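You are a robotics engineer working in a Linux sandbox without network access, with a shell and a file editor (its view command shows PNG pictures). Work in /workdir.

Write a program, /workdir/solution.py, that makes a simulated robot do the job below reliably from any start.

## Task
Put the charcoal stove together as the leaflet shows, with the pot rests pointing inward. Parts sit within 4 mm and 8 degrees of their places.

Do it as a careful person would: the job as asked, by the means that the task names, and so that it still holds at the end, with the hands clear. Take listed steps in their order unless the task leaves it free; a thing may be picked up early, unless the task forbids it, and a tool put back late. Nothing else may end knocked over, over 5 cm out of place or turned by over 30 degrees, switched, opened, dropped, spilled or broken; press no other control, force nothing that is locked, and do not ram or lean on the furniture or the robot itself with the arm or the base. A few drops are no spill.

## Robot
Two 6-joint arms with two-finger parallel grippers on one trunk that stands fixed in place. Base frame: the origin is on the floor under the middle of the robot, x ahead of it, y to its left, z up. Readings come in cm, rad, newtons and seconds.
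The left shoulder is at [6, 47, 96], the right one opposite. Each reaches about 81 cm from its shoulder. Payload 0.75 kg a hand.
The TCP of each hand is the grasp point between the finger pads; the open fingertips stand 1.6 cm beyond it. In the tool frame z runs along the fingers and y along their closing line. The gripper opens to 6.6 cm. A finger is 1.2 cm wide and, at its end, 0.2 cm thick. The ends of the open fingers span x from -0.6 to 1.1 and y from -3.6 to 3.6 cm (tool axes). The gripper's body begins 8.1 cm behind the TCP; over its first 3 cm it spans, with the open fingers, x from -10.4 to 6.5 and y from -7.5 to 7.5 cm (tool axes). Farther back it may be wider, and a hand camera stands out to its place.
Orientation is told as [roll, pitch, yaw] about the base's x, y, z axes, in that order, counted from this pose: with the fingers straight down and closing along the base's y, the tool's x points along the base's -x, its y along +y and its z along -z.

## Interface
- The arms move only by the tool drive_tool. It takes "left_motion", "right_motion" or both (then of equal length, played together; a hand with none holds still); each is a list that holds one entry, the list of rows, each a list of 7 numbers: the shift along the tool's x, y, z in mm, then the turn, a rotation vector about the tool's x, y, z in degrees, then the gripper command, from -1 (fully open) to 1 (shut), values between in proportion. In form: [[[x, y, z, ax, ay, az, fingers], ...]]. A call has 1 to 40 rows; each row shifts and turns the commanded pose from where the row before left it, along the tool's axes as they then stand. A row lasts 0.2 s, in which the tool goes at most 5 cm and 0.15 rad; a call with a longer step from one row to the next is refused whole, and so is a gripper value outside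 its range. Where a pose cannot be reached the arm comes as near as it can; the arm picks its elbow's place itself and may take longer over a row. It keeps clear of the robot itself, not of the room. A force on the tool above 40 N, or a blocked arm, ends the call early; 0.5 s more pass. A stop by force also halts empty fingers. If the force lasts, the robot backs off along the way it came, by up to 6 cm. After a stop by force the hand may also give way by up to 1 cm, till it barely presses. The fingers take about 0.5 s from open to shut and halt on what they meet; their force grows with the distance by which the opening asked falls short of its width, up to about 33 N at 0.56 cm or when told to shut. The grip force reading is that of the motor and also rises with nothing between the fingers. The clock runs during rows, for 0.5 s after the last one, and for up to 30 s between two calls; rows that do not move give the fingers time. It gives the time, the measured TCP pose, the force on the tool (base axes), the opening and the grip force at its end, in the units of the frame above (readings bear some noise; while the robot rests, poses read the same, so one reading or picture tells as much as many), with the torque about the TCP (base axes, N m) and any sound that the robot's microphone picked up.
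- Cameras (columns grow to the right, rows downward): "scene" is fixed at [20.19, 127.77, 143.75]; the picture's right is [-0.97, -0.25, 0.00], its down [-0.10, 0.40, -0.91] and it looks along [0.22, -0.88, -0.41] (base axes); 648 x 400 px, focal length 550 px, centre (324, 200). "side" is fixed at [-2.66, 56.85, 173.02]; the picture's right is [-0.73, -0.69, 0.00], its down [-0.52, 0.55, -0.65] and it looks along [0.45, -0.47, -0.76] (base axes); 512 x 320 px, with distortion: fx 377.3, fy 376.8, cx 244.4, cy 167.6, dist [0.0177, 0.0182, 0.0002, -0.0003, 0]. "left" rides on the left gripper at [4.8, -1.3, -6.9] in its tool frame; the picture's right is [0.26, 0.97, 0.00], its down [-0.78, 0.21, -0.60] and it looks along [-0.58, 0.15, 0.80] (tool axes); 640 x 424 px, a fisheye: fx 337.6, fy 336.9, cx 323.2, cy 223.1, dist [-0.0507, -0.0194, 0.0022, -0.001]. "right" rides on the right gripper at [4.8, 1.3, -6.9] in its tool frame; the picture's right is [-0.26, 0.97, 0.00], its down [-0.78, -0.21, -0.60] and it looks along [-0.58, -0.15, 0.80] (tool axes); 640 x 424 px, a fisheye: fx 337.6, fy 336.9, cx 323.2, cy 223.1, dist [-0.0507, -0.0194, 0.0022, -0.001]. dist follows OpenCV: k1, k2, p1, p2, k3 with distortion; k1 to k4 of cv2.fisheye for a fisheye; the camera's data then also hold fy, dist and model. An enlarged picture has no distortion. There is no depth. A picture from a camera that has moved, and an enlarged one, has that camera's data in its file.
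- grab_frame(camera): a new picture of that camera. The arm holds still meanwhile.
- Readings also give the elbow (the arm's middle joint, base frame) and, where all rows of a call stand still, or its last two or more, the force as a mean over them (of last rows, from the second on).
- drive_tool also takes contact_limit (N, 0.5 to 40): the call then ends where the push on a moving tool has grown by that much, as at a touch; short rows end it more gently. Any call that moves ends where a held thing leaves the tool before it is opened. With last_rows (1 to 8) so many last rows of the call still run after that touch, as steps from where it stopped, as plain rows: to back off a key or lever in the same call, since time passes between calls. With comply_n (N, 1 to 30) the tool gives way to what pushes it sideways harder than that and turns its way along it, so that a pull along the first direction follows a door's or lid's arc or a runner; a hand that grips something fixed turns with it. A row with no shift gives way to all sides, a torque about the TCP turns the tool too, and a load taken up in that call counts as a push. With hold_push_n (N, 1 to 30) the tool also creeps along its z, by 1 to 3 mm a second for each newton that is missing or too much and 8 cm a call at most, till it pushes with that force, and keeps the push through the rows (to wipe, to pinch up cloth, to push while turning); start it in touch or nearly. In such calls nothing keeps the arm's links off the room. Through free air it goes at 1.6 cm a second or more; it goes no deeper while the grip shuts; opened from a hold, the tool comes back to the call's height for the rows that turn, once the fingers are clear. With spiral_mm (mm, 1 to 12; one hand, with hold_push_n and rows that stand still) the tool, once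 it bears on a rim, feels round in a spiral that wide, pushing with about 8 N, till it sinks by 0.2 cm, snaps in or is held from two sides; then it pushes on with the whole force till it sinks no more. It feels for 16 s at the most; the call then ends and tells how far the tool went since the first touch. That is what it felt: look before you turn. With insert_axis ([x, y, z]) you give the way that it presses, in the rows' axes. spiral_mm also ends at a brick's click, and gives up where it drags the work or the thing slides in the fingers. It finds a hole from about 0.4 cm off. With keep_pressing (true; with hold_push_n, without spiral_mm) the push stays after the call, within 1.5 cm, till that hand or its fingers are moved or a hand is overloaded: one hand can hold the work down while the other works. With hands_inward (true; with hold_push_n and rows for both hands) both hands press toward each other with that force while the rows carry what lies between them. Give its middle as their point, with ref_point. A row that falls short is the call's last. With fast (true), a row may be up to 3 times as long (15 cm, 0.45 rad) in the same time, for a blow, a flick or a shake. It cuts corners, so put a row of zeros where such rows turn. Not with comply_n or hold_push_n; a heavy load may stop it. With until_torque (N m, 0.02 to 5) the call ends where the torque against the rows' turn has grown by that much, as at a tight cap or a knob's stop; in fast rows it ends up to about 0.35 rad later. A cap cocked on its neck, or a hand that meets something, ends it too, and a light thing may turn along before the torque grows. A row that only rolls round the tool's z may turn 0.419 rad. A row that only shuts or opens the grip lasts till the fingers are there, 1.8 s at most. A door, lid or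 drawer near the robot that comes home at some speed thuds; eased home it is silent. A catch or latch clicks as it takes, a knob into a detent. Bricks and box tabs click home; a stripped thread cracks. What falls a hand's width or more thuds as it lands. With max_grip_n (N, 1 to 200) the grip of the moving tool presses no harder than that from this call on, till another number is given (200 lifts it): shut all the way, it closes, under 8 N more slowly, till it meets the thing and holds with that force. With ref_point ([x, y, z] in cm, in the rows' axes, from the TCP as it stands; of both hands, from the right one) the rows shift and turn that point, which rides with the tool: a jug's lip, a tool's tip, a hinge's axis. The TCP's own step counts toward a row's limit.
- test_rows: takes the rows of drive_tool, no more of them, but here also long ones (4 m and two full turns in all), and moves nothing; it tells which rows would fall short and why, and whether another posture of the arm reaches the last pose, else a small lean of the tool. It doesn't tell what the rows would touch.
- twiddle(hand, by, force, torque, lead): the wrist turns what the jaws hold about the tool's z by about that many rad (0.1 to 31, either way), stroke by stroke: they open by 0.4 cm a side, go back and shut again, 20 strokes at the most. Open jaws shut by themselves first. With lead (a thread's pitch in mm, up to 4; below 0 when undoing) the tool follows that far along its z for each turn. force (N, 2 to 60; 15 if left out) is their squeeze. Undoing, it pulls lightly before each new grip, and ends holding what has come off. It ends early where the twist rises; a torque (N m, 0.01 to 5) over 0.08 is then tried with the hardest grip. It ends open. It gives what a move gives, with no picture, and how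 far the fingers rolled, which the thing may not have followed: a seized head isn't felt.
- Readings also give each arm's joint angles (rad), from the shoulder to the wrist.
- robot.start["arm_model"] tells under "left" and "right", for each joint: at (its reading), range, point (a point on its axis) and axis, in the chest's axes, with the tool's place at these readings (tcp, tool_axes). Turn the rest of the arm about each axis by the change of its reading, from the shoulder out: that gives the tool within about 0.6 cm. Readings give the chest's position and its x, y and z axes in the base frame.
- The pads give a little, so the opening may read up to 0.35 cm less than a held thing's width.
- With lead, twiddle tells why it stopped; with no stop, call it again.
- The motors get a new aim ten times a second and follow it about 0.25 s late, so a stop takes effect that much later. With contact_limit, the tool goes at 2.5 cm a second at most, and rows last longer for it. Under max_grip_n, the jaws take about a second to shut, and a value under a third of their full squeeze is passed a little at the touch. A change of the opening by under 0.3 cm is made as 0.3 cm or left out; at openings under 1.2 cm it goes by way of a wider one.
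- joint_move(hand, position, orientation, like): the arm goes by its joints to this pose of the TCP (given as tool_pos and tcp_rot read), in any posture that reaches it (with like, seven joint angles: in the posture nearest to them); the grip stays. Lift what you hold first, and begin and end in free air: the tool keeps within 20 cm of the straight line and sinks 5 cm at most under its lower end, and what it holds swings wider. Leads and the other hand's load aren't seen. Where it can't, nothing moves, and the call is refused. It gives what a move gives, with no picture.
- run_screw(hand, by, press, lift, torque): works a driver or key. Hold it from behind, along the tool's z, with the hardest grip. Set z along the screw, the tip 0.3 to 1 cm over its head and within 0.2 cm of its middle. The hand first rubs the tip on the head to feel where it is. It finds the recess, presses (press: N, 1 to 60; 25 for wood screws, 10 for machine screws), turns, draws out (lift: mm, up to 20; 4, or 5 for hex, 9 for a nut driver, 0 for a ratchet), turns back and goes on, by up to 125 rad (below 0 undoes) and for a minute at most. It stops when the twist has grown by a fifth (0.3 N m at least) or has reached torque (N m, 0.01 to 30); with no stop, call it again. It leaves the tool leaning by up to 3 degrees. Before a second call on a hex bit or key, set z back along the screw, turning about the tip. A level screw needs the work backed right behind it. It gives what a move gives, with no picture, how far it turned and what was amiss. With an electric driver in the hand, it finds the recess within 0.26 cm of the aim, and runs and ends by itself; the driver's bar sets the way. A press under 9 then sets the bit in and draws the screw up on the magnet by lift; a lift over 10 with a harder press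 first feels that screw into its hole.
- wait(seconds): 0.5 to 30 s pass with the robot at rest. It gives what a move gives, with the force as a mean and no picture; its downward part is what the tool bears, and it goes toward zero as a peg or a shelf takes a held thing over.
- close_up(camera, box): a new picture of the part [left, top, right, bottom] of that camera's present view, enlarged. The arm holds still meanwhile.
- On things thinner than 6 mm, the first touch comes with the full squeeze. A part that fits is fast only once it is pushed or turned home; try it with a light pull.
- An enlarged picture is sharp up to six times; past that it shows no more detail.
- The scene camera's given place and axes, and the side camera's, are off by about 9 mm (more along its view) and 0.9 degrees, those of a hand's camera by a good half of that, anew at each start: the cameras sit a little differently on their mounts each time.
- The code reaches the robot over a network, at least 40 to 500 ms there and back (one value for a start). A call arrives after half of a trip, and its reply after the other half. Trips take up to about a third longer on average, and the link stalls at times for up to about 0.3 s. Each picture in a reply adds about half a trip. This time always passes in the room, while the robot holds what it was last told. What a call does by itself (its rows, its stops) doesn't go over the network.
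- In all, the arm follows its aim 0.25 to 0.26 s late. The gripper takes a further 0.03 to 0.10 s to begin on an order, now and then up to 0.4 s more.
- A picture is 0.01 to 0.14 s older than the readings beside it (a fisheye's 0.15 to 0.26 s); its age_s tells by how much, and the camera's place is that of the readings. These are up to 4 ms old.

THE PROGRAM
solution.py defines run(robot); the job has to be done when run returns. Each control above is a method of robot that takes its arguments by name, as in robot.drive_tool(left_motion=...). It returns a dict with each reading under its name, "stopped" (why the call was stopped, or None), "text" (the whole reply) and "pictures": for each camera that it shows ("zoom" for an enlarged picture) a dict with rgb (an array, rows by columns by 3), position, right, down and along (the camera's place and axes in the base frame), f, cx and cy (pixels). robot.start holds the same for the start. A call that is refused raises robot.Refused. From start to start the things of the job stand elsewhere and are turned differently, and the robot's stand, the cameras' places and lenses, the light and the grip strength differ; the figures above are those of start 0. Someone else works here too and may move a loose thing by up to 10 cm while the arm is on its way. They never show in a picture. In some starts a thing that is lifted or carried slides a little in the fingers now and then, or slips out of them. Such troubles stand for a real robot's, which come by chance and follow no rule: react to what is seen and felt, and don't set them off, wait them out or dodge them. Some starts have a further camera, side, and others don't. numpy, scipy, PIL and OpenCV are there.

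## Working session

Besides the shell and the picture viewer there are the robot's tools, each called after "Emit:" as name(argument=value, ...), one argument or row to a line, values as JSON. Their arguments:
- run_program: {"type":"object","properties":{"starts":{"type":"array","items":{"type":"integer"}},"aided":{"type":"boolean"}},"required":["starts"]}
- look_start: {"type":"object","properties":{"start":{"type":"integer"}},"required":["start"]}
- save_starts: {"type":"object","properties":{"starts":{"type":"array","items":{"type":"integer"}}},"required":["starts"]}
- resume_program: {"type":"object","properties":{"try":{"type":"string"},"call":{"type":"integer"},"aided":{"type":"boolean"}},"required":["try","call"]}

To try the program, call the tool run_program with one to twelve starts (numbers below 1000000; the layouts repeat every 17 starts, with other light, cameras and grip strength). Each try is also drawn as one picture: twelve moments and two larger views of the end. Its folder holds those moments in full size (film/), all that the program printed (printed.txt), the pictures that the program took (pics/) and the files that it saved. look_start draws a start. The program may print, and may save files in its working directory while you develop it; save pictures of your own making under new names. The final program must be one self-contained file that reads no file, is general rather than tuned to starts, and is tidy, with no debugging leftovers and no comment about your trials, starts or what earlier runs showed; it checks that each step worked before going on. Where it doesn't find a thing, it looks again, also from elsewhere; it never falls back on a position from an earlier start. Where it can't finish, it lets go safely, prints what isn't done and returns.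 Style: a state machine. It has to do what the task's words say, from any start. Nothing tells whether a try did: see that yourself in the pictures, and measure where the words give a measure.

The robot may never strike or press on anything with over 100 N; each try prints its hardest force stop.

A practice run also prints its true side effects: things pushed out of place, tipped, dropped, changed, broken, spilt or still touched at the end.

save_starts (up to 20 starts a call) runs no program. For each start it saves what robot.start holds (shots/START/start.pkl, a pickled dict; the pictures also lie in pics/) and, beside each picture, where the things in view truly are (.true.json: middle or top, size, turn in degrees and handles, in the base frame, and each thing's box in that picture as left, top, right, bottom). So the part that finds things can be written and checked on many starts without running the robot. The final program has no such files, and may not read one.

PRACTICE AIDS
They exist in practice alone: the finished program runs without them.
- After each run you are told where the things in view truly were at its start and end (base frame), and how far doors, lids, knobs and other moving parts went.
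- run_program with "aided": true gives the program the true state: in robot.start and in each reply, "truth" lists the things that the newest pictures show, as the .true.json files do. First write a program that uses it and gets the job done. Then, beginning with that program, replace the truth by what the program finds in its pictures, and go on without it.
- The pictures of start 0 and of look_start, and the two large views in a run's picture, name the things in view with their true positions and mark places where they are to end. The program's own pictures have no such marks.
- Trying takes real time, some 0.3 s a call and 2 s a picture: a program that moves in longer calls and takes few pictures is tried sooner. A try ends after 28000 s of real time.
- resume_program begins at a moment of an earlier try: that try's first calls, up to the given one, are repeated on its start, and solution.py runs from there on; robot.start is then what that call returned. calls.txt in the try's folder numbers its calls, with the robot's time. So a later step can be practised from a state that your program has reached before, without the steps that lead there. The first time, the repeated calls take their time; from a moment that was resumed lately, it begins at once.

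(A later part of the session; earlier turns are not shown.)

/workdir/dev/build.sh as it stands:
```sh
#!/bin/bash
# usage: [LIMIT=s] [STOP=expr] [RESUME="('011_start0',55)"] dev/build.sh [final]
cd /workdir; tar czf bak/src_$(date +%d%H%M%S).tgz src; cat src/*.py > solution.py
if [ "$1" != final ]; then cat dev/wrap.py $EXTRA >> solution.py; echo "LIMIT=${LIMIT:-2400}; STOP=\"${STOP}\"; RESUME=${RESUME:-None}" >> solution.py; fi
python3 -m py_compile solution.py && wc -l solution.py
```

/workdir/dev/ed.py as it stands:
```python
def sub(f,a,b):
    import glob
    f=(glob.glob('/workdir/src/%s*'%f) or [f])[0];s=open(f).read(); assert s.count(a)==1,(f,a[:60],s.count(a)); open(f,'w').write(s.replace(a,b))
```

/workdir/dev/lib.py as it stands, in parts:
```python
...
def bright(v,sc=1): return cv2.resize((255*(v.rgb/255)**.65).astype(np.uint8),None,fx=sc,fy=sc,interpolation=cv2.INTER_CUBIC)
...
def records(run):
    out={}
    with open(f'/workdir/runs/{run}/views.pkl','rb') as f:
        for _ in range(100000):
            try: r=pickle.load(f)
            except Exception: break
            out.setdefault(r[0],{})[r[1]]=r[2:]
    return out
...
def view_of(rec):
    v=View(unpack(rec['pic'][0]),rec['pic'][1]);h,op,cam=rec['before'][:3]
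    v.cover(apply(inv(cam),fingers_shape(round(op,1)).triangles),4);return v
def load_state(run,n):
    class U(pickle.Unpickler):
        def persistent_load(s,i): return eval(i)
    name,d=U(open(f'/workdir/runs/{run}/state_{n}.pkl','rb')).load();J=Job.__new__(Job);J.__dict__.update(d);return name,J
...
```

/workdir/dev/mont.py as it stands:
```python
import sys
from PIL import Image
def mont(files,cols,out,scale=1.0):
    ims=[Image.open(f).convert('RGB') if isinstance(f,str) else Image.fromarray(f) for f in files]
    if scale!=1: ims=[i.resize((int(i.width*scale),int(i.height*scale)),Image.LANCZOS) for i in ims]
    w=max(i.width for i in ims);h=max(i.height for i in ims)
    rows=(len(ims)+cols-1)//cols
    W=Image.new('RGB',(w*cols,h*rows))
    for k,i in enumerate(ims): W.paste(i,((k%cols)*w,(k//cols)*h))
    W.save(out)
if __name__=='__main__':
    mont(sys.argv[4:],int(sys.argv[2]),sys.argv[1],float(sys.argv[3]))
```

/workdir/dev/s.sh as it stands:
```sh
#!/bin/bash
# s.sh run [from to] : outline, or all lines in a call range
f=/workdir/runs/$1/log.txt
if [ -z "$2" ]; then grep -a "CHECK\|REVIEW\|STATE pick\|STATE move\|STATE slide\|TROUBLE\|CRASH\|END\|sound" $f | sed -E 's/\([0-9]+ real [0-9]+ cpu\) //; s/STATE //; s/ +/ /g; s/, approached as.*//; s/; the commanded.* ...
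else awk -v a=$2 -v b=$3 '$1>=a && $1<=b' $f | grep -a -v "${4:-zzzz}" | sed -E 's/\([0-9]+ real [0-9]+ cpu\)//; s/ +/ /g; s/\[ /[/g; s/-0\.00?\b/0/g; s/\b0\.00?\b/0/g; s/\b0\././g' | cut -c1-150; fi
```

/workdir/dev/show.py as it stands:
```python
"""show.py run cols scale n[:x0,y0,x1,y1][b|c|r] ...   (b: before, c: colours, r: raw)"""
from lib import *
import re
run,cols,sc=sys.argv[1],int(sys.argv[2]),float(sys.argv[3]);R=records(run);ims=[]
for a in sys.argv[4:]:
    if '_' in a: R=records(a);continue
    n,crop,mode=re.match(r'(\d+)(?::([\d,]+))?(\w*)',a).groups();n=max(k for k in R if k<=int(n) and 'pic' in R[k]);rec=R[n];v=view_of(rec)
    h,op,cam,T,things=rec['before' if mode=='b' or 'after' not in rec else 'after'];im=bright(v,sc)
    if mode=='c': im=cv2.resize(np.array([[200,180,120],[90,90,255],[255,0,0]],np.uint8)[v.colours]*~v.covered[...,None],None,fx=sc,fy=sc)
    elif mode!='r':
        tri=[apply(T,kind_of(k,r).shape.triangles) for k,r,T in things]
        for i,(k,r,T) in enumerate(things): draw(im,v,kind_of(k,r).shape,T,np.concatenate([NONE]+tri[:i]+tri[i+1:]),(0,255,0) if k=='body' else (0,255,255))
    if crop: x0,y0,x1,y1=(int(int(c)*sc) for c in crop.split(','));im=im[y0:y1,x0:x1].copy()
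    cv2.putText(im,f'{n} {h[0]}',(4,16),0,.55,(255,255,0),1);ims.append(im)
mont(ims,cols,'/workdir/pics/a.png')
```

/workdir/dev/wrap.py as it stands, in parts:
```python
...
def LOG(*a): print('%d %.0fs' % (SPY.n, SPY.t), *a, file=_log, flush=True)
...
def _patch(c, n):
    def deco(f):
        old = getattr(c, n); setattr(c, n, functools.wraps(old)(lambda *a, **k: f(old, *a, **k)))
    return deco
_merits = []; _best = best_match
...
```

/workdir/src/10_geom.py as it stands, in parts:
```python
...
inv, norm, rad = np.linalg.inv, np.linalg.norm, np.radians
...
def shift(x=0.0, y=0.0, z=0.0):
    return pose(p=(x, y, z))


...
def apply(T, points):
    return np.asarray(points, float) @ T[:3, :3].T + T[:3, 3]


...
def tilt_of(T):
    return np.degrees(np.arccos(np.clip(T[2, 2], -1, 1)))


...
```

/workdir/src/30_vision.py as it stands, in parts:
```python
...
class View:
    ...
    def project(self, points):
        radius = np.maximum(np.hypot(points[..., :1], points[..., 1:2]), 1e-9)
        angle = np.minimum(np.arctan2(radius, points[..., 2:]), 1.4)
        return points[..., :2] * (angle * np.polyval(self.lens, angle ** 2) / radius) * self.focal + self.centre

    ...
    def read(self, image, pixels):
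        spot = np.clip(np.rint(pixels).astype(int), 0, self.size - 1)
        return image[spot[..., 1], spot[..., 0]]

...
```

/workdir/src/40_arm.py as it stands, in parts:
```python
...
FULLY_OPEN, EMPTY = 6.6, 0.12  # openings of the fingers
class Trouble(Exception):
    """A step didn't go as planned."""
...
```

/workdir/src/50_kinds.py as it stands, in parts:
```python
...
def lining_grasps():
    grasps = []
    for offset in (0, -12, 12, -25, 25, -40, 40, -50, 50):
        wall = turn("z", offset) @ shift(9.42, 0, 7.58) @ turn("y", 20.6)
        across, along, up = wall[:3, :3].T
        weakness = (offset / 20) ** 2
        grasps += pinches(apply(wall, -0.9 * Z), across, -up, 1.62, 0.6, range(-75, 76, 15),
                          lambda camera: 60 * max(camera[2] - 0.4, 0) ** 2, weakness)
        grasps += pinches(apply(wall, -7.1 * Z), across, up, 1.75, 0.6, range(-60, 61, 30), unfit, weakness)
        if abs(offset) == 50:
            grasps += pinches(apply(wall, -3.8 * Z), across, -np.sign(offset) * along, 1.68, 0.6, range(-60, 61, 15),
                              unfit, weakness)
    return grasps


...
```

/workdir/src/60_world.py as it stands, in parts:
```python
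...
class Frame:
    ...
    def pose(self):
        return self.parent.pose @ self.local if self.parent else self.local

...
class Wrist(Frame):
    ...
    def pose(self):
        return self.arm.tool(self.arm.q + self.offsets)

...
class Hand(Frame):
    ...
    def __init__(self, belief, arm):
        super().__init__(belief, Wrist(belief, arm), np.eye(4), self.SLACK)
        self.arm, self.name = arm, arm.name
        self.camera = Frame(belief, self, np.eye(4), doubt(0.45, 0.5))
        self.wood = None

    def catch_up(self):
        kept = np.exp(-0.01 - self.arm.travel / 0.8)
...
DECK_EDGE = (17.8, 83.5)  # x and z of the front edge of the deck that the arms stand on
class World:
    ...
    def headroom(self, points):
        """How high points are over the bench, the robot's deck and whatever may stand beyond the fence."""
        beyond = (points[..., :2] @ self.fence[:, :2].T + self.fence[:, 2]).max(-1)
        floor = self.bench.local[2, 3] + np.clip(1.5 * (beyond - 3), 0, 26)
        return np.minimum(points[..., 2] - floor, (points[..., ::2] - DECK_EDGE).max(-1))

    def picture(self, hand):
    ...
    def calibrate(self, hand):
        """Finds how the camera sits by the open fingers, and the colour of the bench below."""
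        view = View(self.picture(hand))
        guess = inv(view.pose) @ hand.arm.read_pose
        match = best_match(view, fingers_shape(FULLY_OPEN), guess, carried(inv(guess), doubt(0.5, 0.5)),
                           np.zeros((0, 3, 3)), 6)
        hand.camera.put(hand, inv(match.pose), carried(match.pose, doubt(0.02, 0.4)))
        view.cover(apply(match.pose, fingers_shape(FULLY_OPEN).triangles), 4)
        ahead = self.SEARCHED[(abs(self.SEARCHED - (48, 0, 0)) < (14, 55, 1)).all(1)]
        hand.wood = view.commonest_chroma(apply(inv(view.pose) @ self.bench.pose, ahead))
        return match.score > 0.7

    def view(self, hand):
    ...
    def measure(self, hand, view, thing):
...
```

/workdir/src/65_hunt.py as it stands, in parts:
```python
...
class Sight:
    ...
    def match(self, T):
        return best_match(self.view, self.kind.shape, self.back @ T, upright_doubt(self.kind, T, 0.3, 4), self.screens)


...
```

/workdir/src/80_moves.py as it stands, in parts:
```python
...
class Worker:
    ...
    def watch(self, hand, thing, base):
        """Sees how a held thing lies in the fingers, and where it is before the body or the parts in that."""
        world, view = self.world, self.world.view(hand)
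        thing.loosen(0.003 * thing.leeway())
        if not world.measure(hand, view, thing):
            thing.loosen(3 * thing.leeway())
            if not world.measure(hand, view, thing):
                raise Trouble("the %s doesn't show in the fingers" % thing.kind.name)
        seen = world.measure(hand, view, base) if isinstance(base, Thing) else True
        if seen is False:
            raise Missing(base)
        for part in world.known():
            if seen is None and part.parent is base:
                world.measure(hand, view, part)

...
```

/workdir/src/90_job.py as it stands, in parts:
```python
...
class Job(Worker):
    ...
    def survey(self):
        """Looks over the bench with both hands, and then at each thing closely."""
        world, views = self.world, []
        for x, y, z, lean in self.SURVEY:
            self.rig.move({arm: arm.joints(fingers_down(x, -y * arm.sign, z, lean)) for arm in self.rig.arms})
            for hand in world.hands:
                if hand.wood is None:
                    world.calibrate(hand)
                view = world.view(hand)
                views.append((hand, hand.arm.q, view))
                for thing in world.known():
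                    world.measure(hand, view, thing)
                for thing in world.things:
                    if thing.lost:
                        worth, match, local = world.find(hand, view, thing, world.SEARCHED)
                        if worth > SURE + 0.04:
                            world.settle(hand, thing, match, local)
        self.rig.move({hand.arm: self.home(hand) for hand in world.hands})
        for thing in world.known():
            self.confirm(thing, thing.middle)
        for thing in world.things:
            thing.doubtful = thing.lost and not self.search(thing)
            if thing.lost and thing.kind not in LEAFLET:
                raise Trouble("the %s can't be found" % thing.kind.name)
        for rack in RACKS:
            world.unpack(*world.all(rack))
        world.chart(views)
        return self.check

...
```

```bash
cd /workdir; dev/s.sh 024_start24; dev/py judge.py 024_start24
```

```text
32 60s pick grate right to BENCH [ 31. -54. 1.] cost 7.2 at [33.4 7.1 75.5] tilt 20 [ 0. -0.7 2.6]
65 104s pick ash pan right to body [-12. 0. 4.] cost 1.4 at [ 34.2 -20.9 75.2] tilt 20 [-4.4 3.7 2.7]
98 143s CHECK ash pan None [-4.96 0.15 -0.01|-0.0 -0.1 -0.3]
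98 143s slide_pan (140 real 20 cpu)
127 173s CHECK ash pan 0 [0.03 0.12 -0.00|-0.0 -0.0 -0.6]
127 173s pick shutter right to body [-13. 0. 6.] cost 0.3 at [ 38. -34.9 79. ] tilt 20 [-0. 0. 7.8]
157 224s TROUBLE right hand out of reach
169 254s pick shutter right to body [-13. 0. 6.] cost 0.5 at [ 37.7 -33.8 78.9] tilt 17 [0. 0. 7.8]
201 310s CHECK shutter 0 [0.02 -0.10 0.10|0.2 0.3 -0.1]
201 310s move_body (306 real 60 cpu)
231 367s pick grate right to body [0. 0. 9.] cost 0.0 at [ 31.3 -53.9 75.2] tilt 0 [ 0. -0.4 2.8]
257 406s CHECK grate 0 [0.03 -0.02 -0.10|0.6 -0.0 -0.3]
257 406s pick lining left to body [ 3. 6. 13.] cost 2.5 at [49.2 46.8 77.8] tilt 21 [9.3 1.6 7.7]
285 453s pick lining left to body [-7. 0. 13.] cost 16.3 at [44.8 44.8 76.1] tilt 43 [ 5.3 -7.7 7.3]
318 507s TROUBLE the lining doesn't show in the fingers
335 542s pick lining left to body [ 3. 6. 13.] cost 2.5 at [31.1 52.5 77.8] tilt 21 [9.2 2.3 7.7]
369 590s CHECK lining 0 [0.12 -0.07 0.01|-0.0 0.1 -0.8]
369 590s pick lining left to body [-7. 0. 13.] cost 4.4 at [52.6 22. 77.9] tilt 36 [ 9.2 -2.2 7.7]
400 631s CHECK lining 1 [-0.10 -0.03 0.06|0.2 -0.3 -0.8]
400 631s pick lining left to body [ 3. -6. 13.] cost 7.0 at [31.1 26.3 77.8] tilt 62 [8.2 4.6 7.5]
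443 692s CHECK lining 2 [-0.21 -0.09 0.08|-0.0 -0.2 1.5]
443 692s pick pot rest right to body [-4. -8. 15.] cost 0.4 at [ 54.3 -23.4 78.5] tilt 3 [-1. 0. 7.]
471 744s pick pot rest right to BENCH [ 46. -36. 3.] cost 34.2 at [ 41.2 -20.9 77.1] tilt 29 [-5.6 0. 4.6]
496 792s pick pot rest right to body [ 9. 0. 15.] cost 6.5 at [ 46.3 -35.6 77.1] tilt 60 [-3.3 0. 6.6]
536 847s CHECK pot rest 0 [-0.07 0.04 -0.23|-0.4 -1.2 -0.4]
536 847s pick pot rest right to body [-4. -8. 15.] cost 0.4 at [ 54.3 -29.5 78.5] tilt 13 [-1.2 0. 6.9]
561 887s pick pot rest right to BENCH [ 48. -32. 3.] cost 35.5 at [ 45.6 -31.6 74.4] tilt 31 [-4.7 -1.6 5.7]
591 944s pick pot rest right to body [-4. 8. 15.] cost 9.1 at [ 47.4 -31.8 77.1] tilt 50 [-2.8 0. 6.9]
629 1000s CHECK pot rest 1 [-0.04 -0.03 -0.07|0.8 -0.8 -0.5]
629 1000s pick pot rest right to body [-4. -8. 15.] cost 0.9 at [ 54.4 -35.5 78.5] tilt 23 [-1.4 0. 6.8]
652 1040s pick pot rest right to BENCH [ 42. -51. 1.] cost 51.2 at [ 56.2 -34.5 77. ] tilt 52 [-3.8 -1.4 5.7]
679 1088s pick pot rest right to BENCH [ 42. -54. 1.] cost 23.1 at [ 41.7 -51. 74.6] tilt 45 [ 0. -0.9 4. ]
708 1125s pick pot rest right to body [-4. -8. 15.] cost 0.6 at [ 41.6 -54. 74.9] tilt 25 [-0.7 0. 7. ]
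739 1165s CHECK pot rest 2 [-0.14 0.02 -0.09|0.1 -2.3 -0.4]
745 1176s REVIEW lining 0 [0.12 -0.15 0.04|-0.1 0.3 -1.1]
745 1176s REVIEW lining 2 [-0.22 -0.15 0.07|0.0 -0.1 1.6]
745 1176s REVIEW lining 1 [-0.11 -0.01 0.11|0.2 -0.2 -0.8]
745 1176s REVIEW grate 0 [0.04 0.01 -0.13|0.5 -0.5 -0.2]
745 1176s REVIEW ash pan 0 [-0.02 0.19 0.02|0.0 0.1 -0.1]
745 1176s REVIEW shutter 0 [-0.06 -0.08 0.09|-0.0 -0.1 -0.0]
745 1176s REVIEW pot rest 2 [-0.09 0.00 0.03|0.2 -1.8 -0.2]
745 1176s REVIEW pot rest 1 [-0.06 -0.05 -0.10|1.1 -1.2 -0.5]
745 1176s REVIEW pot rest 0 [-0.08 0.01 -0.08|-0.2 -1.2 0.1]
747 1186s END (1170 real 180 cpu)
024_start24 745 p0(1 1 0|0 0) s0(1 0 0|0 0) g0(-1 -1 0|0 0) l1(2 0 0|0 0) l0(1 0 0|-1 0) l2(-3 2 0|2 0) r0(-1 1 0|0 2) r1(0 0 0|0 2) r2(1 0 0|0 2) body tilt 0
```

```bash
cd /workdir; dev/s.sh 024_start24 155 158; dev/s.sh 024_start24 296 325 'see l body\|see l grate' | head -70; dev/py show.py 024_start24 3 0.7 301 303 305 312 316 318
```

```text
155 214s move r [42.4 -41.4 101. ] err [-.15 -.07 -.12] F [-3. . -1.]
156 214s see r grate True [.84] [.08 .06 -.11|0 -.2 0] 
156 214s see r shutter's stand True [.77] [-.02 0 0|0 0 0] 
156 214s see r pot rests' stand True [.78] [-.01 -.03 -.01|0 0 -.1] 
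156 214s see r pot rest True [.81] [-.02 .02 .01|-.2 -.2 .2] 
157 224s !! drive_tool right [10.34, -35.75, 91.52] [1.025, -.429, 0, 2.545, .11, 1.372, 1.56] None ["row 16 (row 16: the arm would meet the robot's b
157 224s TROUBLE right hand out of reach, approached as far as the arm can
157 224s STATE recover 
157 224s STATE check 
158 228s move r [27.3 -29.2 98.6] err [-.05 -.41 .04] F [-1. -1. -1.]
296 478s see l lining True [.89] [0 0 0|0 0 0] 
296 478s off beside .08 short .09
297 479s fingers [('l', 0, 1.69, 33.1)]
298 481s move l [48. 51.9 81.9] err [-.13 .09 -.14] F [-. -. -6.]
299 481s see l lining True [.83] [.82 -.06 .02|-.1 -.3 -4.9] grip[-.11 -.08 .26|4.5 -1.8 .9]
299 481s STATE put 
301 494s move l [22.9 -2. 99.4] err [.15 .29 .44] F [. -. -2.]
302 494s see l lining True [.84] [.08 .02 .10|.8 -.2 -.5] grip[-.12 -.09 .26|4.5 -2.6 1.4]
303 495s move l [22.5 -2.4 98. ] err [-.07 .05 .14] F [. -. -3.]
304 495s see l lining True [.84] [.01 0 .02|.2 .1 -.1] grip[-.12 -.10 .26|4.5 -2.6 1.6]
304 495s off beside .07 short .78
305 497s move l [22.8 -2.4 97.2] err [.14 -.03 -.1 ] F [-. -1. -2.]
306 497s see l lining True [.84] [0 0 0|0 .1 0] grip[-.11 -.10 .25|4.6 -2.6 1.6]
306 497s off beside .18 short -.13
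307 498s move l [22.6 -2.4 97.4] err [-.1 -.04 .1 ] F [4. -3. -5.]
308 498s see l lining True [.84] [0 0 0|0 .1 0] grip[-.11 -.11 .25|4.6 -2.6 1.7]
308 498s off beside .09 short .17
309 500s move l [22.9 -2.2 96.3] err [.14 .05 -.01] F [1. -2. -2.]
310 500s see l lining True [.85] [-.01 -.01 -.01|-.1 .1 0] grip[-.10 -.11 .24|4.6 -2.5 1.7]
310 500s off beside .19 short -.06
311 502s move l [23.2 -1.9 94.6] err [.22 .07 -. ] F [1. -. -2.]
312 502s see l lining True [.87] [0 0 0|0 0 0] grip[-.10 -.11 .24|4.6 -2.5 1.7]
312 502s off beside .30 short -.08
313 503s move l [23.4 -1.7 93. ] err [.14 .03 -.05] F [. -1. -2.]
314 503s see l lining True [.88] [0 0 0|0 0 0] grip[-.10 -.11 .24|4.6 -2.5 1.7]
314 503s off beside .21 short -.12
315 505s move l [23.7 -1.5 91.4] err [.2 .05 -.03] F [. . -3.]
316 505s see l lining True [.88] [0 0 -.01|0 0 0] grip[-.10 -.11 .24|4.6 -2.4 1.7]
316 505s off beside .35 short -.02
317 507s move l [24. -1.3 89.3] err [.12 .25 -.26] F [-2. 3. -2.]
318 507s see l lining None [] [0 0 0|0 0 0] grip[-.10 -.11 .24|4.6 -2.4 1.7]
318 507s see l lining None [] [0 0 0|0 0 0] grip[-.10 -.11 .24|4.6 -2.4 1.7]
318 507s TROUBLE the lining doesn't show in the fingers
318 507s STATE recover 
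319 510s move l [22.9 -2.2 97.9] err [.12 .2 -.49] F [-. 1. -7.]
319 510s STATE check 
319 510s STATE choose 
319 510s STATE put 
321 527s move l [38.5 46.6 84.8] err [-.09 -.32 -.2 ] F [. . -2.]
322 527s see l lining True [.9] [0 -.01 -.02|-.1 .1 0] grip[0 -.01 0|.1 .1 0]
323 529s move l [38.8 46.6 86.1] err [.12 -.24 .35] F [2. -1. -6.]
324 529s see l lining True [.89] [0 0 -.01|0 0 0] grip[0 -.01 .01|.1 .2 0]
324 529s off beside .24 short .93
325 531s move l [38.8 46.6 84.2] err [.04 -.23 .02] F [-2. 1. -2.]
```

View /workdir/pics/a.png

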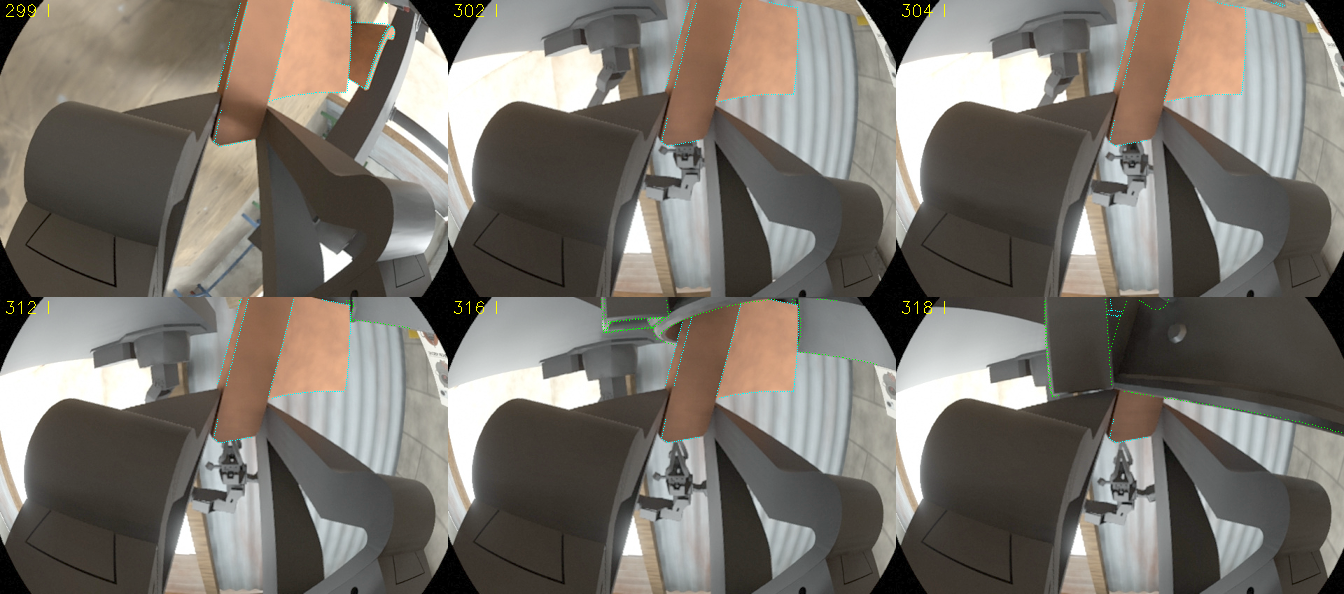

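```bash
cd /workdir/dev; cat > /tmp/e.py <<'E'
from ed import sub
sub('80','''            if not world.measure(hand, view, thing):
                raise Trouble("the %s doesn't show''','''            if world.measure(hand, view, thing) is False or hand.arm.opening < EMPTY:
                raise Trouble("the %s doesn't show''')
sub('50','''                          lambda camera: 60 * max(camera[2] - 0.4, 0) ** 2, weakness)''','''                          lambda camera: 60 * max(camera[2] - 0.4, 0) ** 2 + 12 * (camera[2] < -0.85), weakness)''')
sub('60','''        """How high points are over the bench, the robot's deck and whatever may stand beyond the fence."""''','''        """How clear points are of the bench, the robot's trunk and whatever may stand beyond the fence."""''')
sub('60','''        return np.minimum(points[..., 2] - floor, (points[..., ::2] - DECK_EDGE).max(-1))
''','''        posts = [np.maximum(norm(offset[..., :2], axis=-1), offset[..., 2]) - 8
                 for offset in (points - hand.arm.shoulder for hand in self.hands)]
        return np.min([points[..., 2] - floor, (points[..., ::2] - DECK_EDGE).max(-1), *posts], axis=0)
''')
sub('60','''        self.wood = None

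    def catch_up''','''        self.wood, self.calibrated = None, False

    def catch_up''')
sub('60','''        return match.score > 0.7
''','''        hand.calibrated = match.score > 0.7
''')
sub('90','''                if hand.wood is None:
''','''                if not hand.calibrated:
''')
E
./py /tmp/e.py
cat > /tmp/w.txt <<'E'
@_patch(Hunt, 'finds')
def _(old, H):
    r = old(H); LOG('HUNT', H.kind.name, H.point.round(), H.reach, *['%.1f%s@%s/%.0f' % (w, M.round(2), apply(T, H.kind.middle).round(1), tilt_of(T)) for w, M, T in r[:2]]); return r
@_patch(World, 'calibrate')
def _(old, W, h): _merits.clear(); old(W, h); LOG('CALIB', h.name, h.calibrated, np.array(_merits))
E
sed -i "/^@_patch(World, 'settle')/{
e cat /tmp/w.txt
}" wrap.py; sed -i 's/CHECK\\|REVIEW/HUNT\\|CHECK\\|REVIEW/' s.sh; cd ..; LIMIT=3000 dev/build.sh
```

```text
2367 solution.py
```

Emit:
run_program(
  starts=[15,19,20,21,27,23],
  aided=true,
)

```text
start 15: the program ran to its end; ended at 427 s after 229 calls; force stops 0; side effects: none; picture: runs/025_start15/film.png
truly, at the start (base frame, cm): ash pan middle [40.0, -32.2, 75.2], turned -173.0 degrees; air shutter middle [47.0, -40.0, 78.9], turned -90.0 degrees; cast grate middle [40.7, -8.1, 75.2], turned -69.0 degrees; clay lining middle [63.2, 17.9, 77.8], turned -68.0 degrees; clay lining middle [59.1, 35.7, 77.8], turned -143.0 degrees; clay lining middle [42.6, 20.5, 77.8], turned 19.0 degrees; pot rest middle [63.4, -29.0, 78.5], turned 0.0 degrees; pot rest middle [63.4, -35.0, 78.5], turned 0.0 degrees; pot rest middle [63.4, -41.0, 78.5], turned 0.0 degrees; stove body middle [63.5, -5.0, 81.3], turned -90.0 degrees
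truly, at the end (base frame, cm): ash pan middle [33.1, -10.6, 76.1], turned -23.0 degrees; air shutter middle [30.7, -15.4, 78.1], turned -23.0 degrees; cast grate middle [57.4, -53.6, 75.2], turned 116.0 degrees; clay lining middle [63.2, 17.9, 77.8], turned -68.0 degrees; clay lining middle [59.1, 35.7, 77.8], turned -143.0 degrees; clay lining middle [42.6, 20.5, 77.8], turned 19.0 degrees; pot rest middle [63.4, -29.0, 78.5], turned 0.0 degrees; pot rest middle [63.4, -35.0, 78.5], turned 0.0 degrees; pot rest middle [63.4, -41.0, 78.5], turned 0.0 degrees
Trouble: the body isn't where it was
The body can't be found.
Not fitted: grate, lining, lining, lining, pot rest, pot rest, pot rest

start 19: the program ran to its end; ended at 747 s after 342 calls; force stops 0; side effects: st lining2 broken; picture: runs/025_start19/film.png
truly, at the start (base frame, cm): ash pan middle [36.7, -26.6, 75.2], turned -77.0 degrees; air shutter middle [42.0, -40.0, 78.9], turned -90.0 degrees; cast grate middle [38.2, 13.1, 75.2], turned -49.0 degrees; clay lining middle [64.2, 14.3, 77.8], turned -88.0 degrees; clay lining middle [61.5, 34.3, 77.8], turned 72.0 degrees; clay lining middle [37.8, 36.0, 77.8], turned -1.0 degrees; pot rest middle [58.4, -29.0, 78.5], turned 0.0 degrees; pot rest middle [58.4, -35.0, 78.5], turned 0.0 degrees; pot rest middle [58.4, -41.0, 78.5], turned 0.0 degrees; stove body middle [58.5, -5.0, 81.3], turned -90.0 degrees
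truly, at the end (base frame, cm): ash pan middle [32.2, -2.7, 77.4], turned -136.0 degrees; air shutter middle [28.7, 0.9, 79.9], turned -136.0 degrees; cast grate middle [37.3, -7.9, 83.2], turned 44.0 degrees; clay lining middle [64.2, 14.3, 77.8], turned -88.0 degrees; clay lining middle [32.7, -3.4, 86.4], turned 136.0 degrees; clay lining middle [-668.2, -681.5, -5997.3], turned -173.0 degrees; pot rest middle [58.4, -29.0, 78.5], turned 0.0 degrees; pot rest middle [58.4, -35.0, 78.5], turned 0.0 degrees; pot rest middle [58.4, -41.0, 78.5], turned 0.0 degrees
Trouble: stopped in row 6 (left hand): the held thing left the tool; the commanded pose is now the measured one
Trouble: the lining doesn't show in the fingers
Trouble: stopped in row 19 (left hand): the held thing left the tool; the commanded pose is now the measured one
The lining can't be found.
Not fitted: lining, lining, pot rest, pot rest, pot rest

start 20: the program ran to its end; ended at 814 s after 485 calls; force stops 0; side effects: none; picture: runs/025_start20/film.png
truly, at the start (base frame, cm): ash pan middle [38.6, -24.8, 75.2], turned -88.0 degrees; air shutter middle [37.0, -40.0, 78.9], turned -90.0 degrees; cast grate middle [31.4, 0.7, 75.2], turned -154.0 degrees; clay lining middle [61.6, 21.3, 77.8], turned -65.0 degrees; clay lining middle [46.4, 32.2, 77.8], turned -176.0 degrees; clay lining middle [32.3, 27.2, 77.8], turned -33.0 degrees; pot rest middle [53.4, -29.0, 78.5], turned 0.0 degrees; pot rest middle [53.4, -35.0, 78.5], turned 0.0 degrees; pot rest middle [53.4, -41.0, 78.5], turned 0.0 degrees; stove body middle [53.5, -5.0, 81.3], turned -90.0 degrees
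truly, at the end (base frame, cm): ash pan middle [30.2, 1.9, 77.4], turned -134.0 degrees; air shutter middle [26.5, 5.4, 79.9], turned -134.0 degrees; cast grate middle [35.3, -3.4, 83.2], turned 46.0 degrees; clay lining middle [33.8, -9.6, 86.4], turned -106.0 degrees; clay lining middle [41.4, -1.7, 86.4], turned 17.0 degrees; clay lining middle [30.6, 1.3, 86.4], turned 136.0 degrees; pot rest middle [37.4, 5.0, 88.7], turned 76.0 degrees; pot rest middle [27.0, -5.7, 88.7], turned -164.0 degrees; pot rest middle [41.4, -9.4, 88.7], turned -44.0 degrees
The stove is put together.

start 21: the program ran to its end; ended at 584 s after 420 calls; force stops 0; side effects: none; picture: runs/025_start21/film.png
truly, at the start (base frame, cm): ash pan middle [38.6, -22.0, 75.2], turned -105.0 degrees; air shutter middle [37.0, -35.0, 78.9], turned -90.0 degrees; cast grate middle [35.0, 22.4, 75.2], turned 177.0 degrees; clay lining middle [60.6, 22.7, 77.8], turned -67.0 degrees; clay lining middle [55.0, 39.2, 77.8], turned 134.0 degrees; clay lining middle [35.0, 39.8, 77.8], turned -20.0 degrees; pot rest middle [53.4, -24.0, 78.5], turned 0.0 degrees; pot rest middle [53.4, -30.0, 78.5], turned 0.0 degrees; pot rest middle [53.4, -36.0, 78.5], turned 0.0 degrees; stove body middle [53.5, 0.0, 81.3], turned -90.0 degrees
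truly, at the end (base frame, cm): ash pan middle [30.3, 0.8, 77.4], turned -136.0 degrees; air shutter middle [26.8, 4.3, 79.9], turned 45.0 degrees; cast grate middle [35.6, -4.4, 83.2], turned 45.0 degrees; clay lining middle [33.7, -10.7, 86.4], turned -106.0 degrees; clay lining middle [30.8, 0.3, 86.4], turned 135.0 degrees; clay lining middle [41.9, -2.9, 86.4], turned 15.0 degrees; pot rest middle [41.6, -10.6, 88.7], turned -45.0 degrees; pot rest middle [27.2, -6.7, 88.7], turned -165.0 degrees; pot rest middle [37.8, 3.8, 88.7], turned 75.0 degrees
The stove is put together.

start 27: the program ran to its end; ended at 725 s after 459 calls; force stops 0; side effects: none; picture: runs/025_start27/film.png
truly, at the start (base frame, cm): ash pan middle [34.0, -16.4, 75.2], turned -85.0 degrees; air shutter middle [37.0, -30.0, 78.9], turned -90.0 degrees; cast grate middle [30.5, 3.5, 75.2], turned -98.0 degrees; clay lining middle [60.5, 32.2, 77.8], turned -68.0 degrees; clay lining middle [45.6, 50.6, 77.8], turned 87.0 degrees; clay lining middle [38.9, 35.1, 77.8], turned -5.0 degrees; pot rest middle [53.4, -19.0, 78.5], turned 0.0 degrees; pot rest middle [53.4, -25.0, 78.5], turned 0.0 degrees; pot rest middle [53.4, -31.0, 78.5], turned 0.0 degrees; stove body middle [53.5, 5.0, 81.3], turned -90.0 degrees
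truly, at the end (base frame, cm): ash pan middle [30.9, -1.3, 77.4], turned -137.0 degrees; air shutter middle [27.3, 2.4, 79.9], turned 44.0 degrees; cast grate middle [36.1, -6.5, 83.2], turned 44.0 degrees; clay lining middle [34.3, -12.9, 86.4], turned -106.0 degrees; clay lining middle [31.4, -1.8, 86.4], turned 134.0 degrees; clay lining middle [42.4, -4.9, 86.4], turned 15.0 degrees; pot rest middle [42.1, -12.7, 88.7], turned -46.0 degrees; pot rest middle [27.7, -8.7, 88.7], turned -166.0 degrees; pot rest middle [38.4, 1.7, 88.7], turned 74.0 degrees
The stove is put together.

start 23: the program ran to its end; ended at 823 s after 505 calls; force stops 0; side effects: none; picture: runs/025_start23/film.png
truly, at the start (base frame, cm): ash pan middle [37.6, -17.1, 75.2], turned -73.0 degrees; air shutter middle [37.0, -30.0, 78.9], turned -90.0 degrees; cast grate middle [31.2, 3.9, 75.2], turned 137.0 degrees; clay lining middle [56.3, 30.9, 77.8], turned -86.0 degrees; clay lining middle [57.4, 47.9, 77.8], turned 34.0 degrees; clay lining middle [35.1, 38.8, 77.8], turned -167.0 degrees; pot rest middle [53.4, -19.0, 78.5], turned 0.0 degrees; pot rest middle [53.4, -25.0, 78.5], turned 0.0 degrees; pot rest middle [53.4, -31.0, 78.5], turned 0.0 degrees; stove body middle [53.5, 5.0, 81.3], turned -90.0 degrees
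truly, at the end (base frame, cm): ash pan middle [29.5, -8.2, 77.4], turned -55.0 degrees; air shutter middle [25.2, -11.0, 79.9], turned 125.0 degrees; cast grate middle [35.6, -3.6, 83.2], turned -55.0 degrees; clay lining middle [29.8, -7.6, 86.4], turned -147.0 degrees; clay lining middle [41.3, -6.9, 86.4], turned -27.0 degrees; clay lining middle [34.8, 2.8, 86.4], turned 96.0 degrees; pot rest middle [27.6, -0.1, 88.7], turned 155.0 degrees; pot rest middle [36.1, -12.3, 88.7], turned -85.0 degrees; pot rest middle [42.4, 1.2, 88.7], turned 35.0 degrees
Trouble: the lining isn't where it was
The stove is put together.
```

```bash
cd /workdir; dev/s.sh 025_start15 | tail -6; dev/s.sh 025_start15 176 196 'see\|off' | head -40; dev/s.sh 025_start19 | grep -v HUNT | tail -14
```

```text
117 214s CHECK ash pan 0 [0.03 0.14 0.00|-0.1 0.0 -0.7]
117 214s pick shutter right to body [-13. 0. 6.] cost 1.5 at [ 46.3 -40.1 79.1] tilt 20 [0. 0. 7.8]
160 272s CHECK shutter 0 [-0.02 0.01 0.14|-0.0 0.5 0.1]
160 272s move_body (254 real 30 cpu)
198 354s TROUBLE the body isn't where it was
229 427s END (367 real 38 cpu)
176 304s move l [60.8 8.2 87.6] err [-.14 -.06 -.07] F [-5. 3. 1.]
178 306s move l [62.4 7.9 86.1] err [-.08 .04 .04] F [-4. 4. 1.]
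180 308s fingers [('r', 0, .58, 33.1), ('l', 0, .58, 32.5)]
181 310s move r [63.1 -18.1 86.4] err [-.12 .02 -.68] F [-2. -1. -11.]
181 310s move l [62.4 7.8 86.2] err [-.18 -. -.87] F [-2. 2. -9.]
182 311s move r [63.2 -18.1 86.7] err [-.04 -.01 -.43] F [. -1. -12.]
182 311s move l [62.5 7.8 86.3] err [-.05 -.05 -.78] F [4. -3. -11.]
183 315s move r [60.6 -17.8 86.2] err [-. .01 -.82] F [10. 4. -10.]
183 315s move l [54. 7.4 86.4] err [-.04 -.13 -.8 ] F [7. -7. -11.]
184 318s move r [57.8 -16.8 86.1] err [-.19 -. -.89] F [8. 4. -11.]
184 318s move l [45.7 6.4 86.7] err [-.11 -.18 -.57] F [4. -6. -13.]
185 321s move r [54.8 -15.2 85.9] err [-.24 .03 -1.01] F [9. 5. -11.]
185 321s move l [37.7 5. 87.2] err [-.16 -.2 -.11] F [-2. 6. -9.]
186 325s move r [51.4 -13.2 85.8] err [-.35 -.13 -1.1 ] F [6. 4. -11.]
186 325s move l [30.2 3. 87.4] err [-.17 -.22 .05] F [-2. 6. -8.]
187 328s move r [47.6 -10.5 85.8] err [-.3 -.08 -1.08] F [7. 5. -13.]
187 328s move l [23.3 .9 87.4] err [-.1 -.12 .07] F [-1. 9. -9.]
188 329s move r [47.6 -10.2 85.9] err [-.26 .18 -.05] F [-. 2. -5.]
188 329s move l [23.2 .8 86.2] err [-.25 -.19 -.28] F [-3. 4. -4.]
189 331s fingers [('r', 1.68, 1.68, .4), ('l', 1.68, 1.61, 0)]
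190 333s move r [48.6 -12.3 91.8] err [-.04 -.12 .3 ] F [. -. -2.]
190 333s move l [20.4 -2.2 89.6] err [.41 -.12 .26] F [-1. 5. 2.]
191 340s move l [20.5 45.8 108.9] err [-.49 -.21 -.13] F [2. -. 3.]
192 342s move r [38.6 -13. 100.7] err [.02 -.07 -.1 ] F [4. 3. -.]
193 344s fingers [('r', 6.6, 6.6, .2)]
195 348s move r [25.8 -7.4 101. ] err [-.23 .03 .18] F [1. 4. .]
140 218s CHECK shutter 0 [0.02 0.13 0.18|-0.1 -0.3 -0.1]
140 218s move_body (225 real 28 cpu)
170 286s pick grate left to body [0. 0. 9.] cost 2.1 at [38.5 13.1 75.2] tilt 30 [0.8 0. 2.5]
199 341s CHECK grate 0 [0.05 -0.14 -0.11|0.2 -0.5 -0.9]
199 341s pick lining left to body [-7. 0. 13.] cost 2.6 at [61.9 34.2 77.8] tilt 21 [9.3 1.6 7.7]
239 404s CHECK lining 1 [0.07 -0.01 0.05|-0.1 -0.1 1.2]
239 404s pick lining left to body [ 3. 6. 13.] cost 5.7 at [38.2 35.9 77.8] tilt 62 [9. 2.6 7.5]
251 427s TROUBLE stopped in row 6 (left hand): the held thing left the tool
260 450s pick lining left to body [ 3. 6. 13.] cost 13.5 at [42.5 36.3 76.1] tilt 47 [5.5 7.6 7.5]
278 498s TROUBLE the lining doesn't show in the fingers
281 516s !! sound thud
282 517s !! sound crash
282 517s TROUBLE stopped in row 19 (left hand): the held thing left the tool
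342 747s END (738 real 171 cpu)
```

View /workdir/runs/025_start15/film.png

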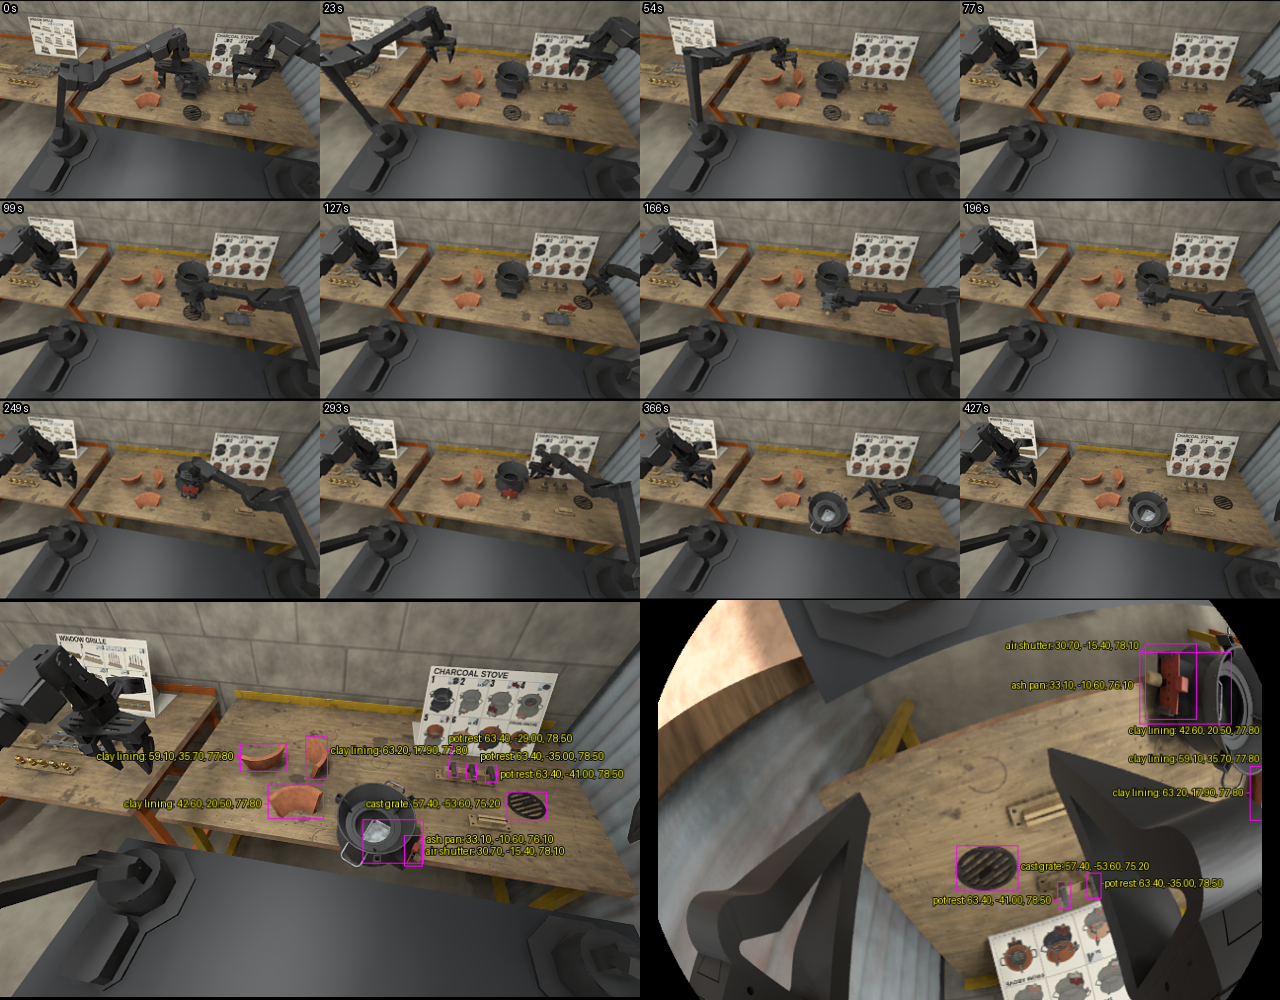

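```bash
cd /workdir/dev; cat > m_ortho.py <<'E'
from lib import *
def ortho(run,ks=range(8)):
    R=records(run);ns=sorted(R);n=min(int(f.split('_')[-1][:-4]) for f in glob.glob(f'/workdir/runs/{run}/state_*') if not f.endswith('_0.pkl'));W=load_state(run,n)[1].world
    G=np.moveaxis(np.mgrid[100:10:-.5,80:-80:-.5,0:1][...,0],0,-1)+(0,0,W.bench.pose[2,3]);out=[]
    for k in ks:
        rec=R[ns[k]];v=view_of(rec);h,op,cam,T,_=rec.get('after',rec['before']);p=v.project(apply(inv(T@cam),G));out.append(v.read(bright(v),p)*~v.read(v.covered,p)[...,None])
    return W,out
if __name__=='__main__':
    W,ims=ortho(sys.argv[1]);im=np.max(ims,0)
    for P,c in((W.off_bench,(255,0,0)),(W.on_bench,(0,255,0))):
        for x,y,_ in P: im[int((100-x)*2),int((80-y)*2)]=c
    mont(ims+[im],3,'/workdir/pics/a.png')
E
./py m_ortho.py 025_start15
```

```text
(no output)
```

View /workdir/pics/a.png

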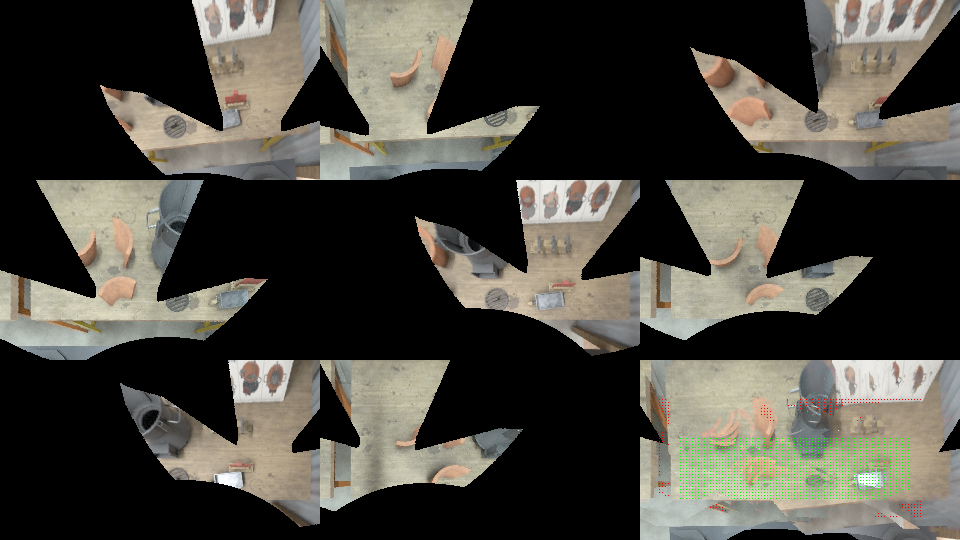

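```bash
cd /workdir/dev; cat > m_edge.py <<'E'
from lib import *
def survey(run):
    R=records(run);ns=sorted(R)[:8];out=[]
    z=[ (r['after'][3]@r['after'][2]@P)[2,3] for n,r in sorted(R.items())[:16] if 'after' in r for k,_,P in r['after'][4] if k=='body'][-1]
    for n in ns:
        rec=R[n];h,op,cam,T,_=rec.get('after',rec['before']);out.append((view_of(rec),inv(T@cam)@shift(z=z)))
    return out
if __name__=='__main__':
  seen={}
  for run in sorted(glob.glob('/workdir/runs/*/views.pkl')): run=run.split('/')[-2];seen[int(run.split('start')[1])]=run
  S={}
  for s,run in sorted(seen.items()):
    try: S[s]=survey(run)
    except Exception as e: print(run,'skip')
  pickle.dump(S,open('surveys.pkl','wb'));ims=[]
  G=np.moveaxis(np.mgrid[60:10:-.5,85:-85:-.5,0:1][...,0],0,-1)
  for s,V in S.items():
    im=np.zeros(G.shape,np.uint8)
    for v,B in V[::-1]: p=v.project(apply(B,G));m=~v.read(v.covered,p);im[m]=v.read(bright(v),p)[m]
    cv2.putText(im,str(s),(3,15),0,.55,(255,255,0),2);ims.append(im)
  mont(ims,3,'/workdir/pics/a.png')
E
./py m_edge.py
```

```text
018_start4 skip
```

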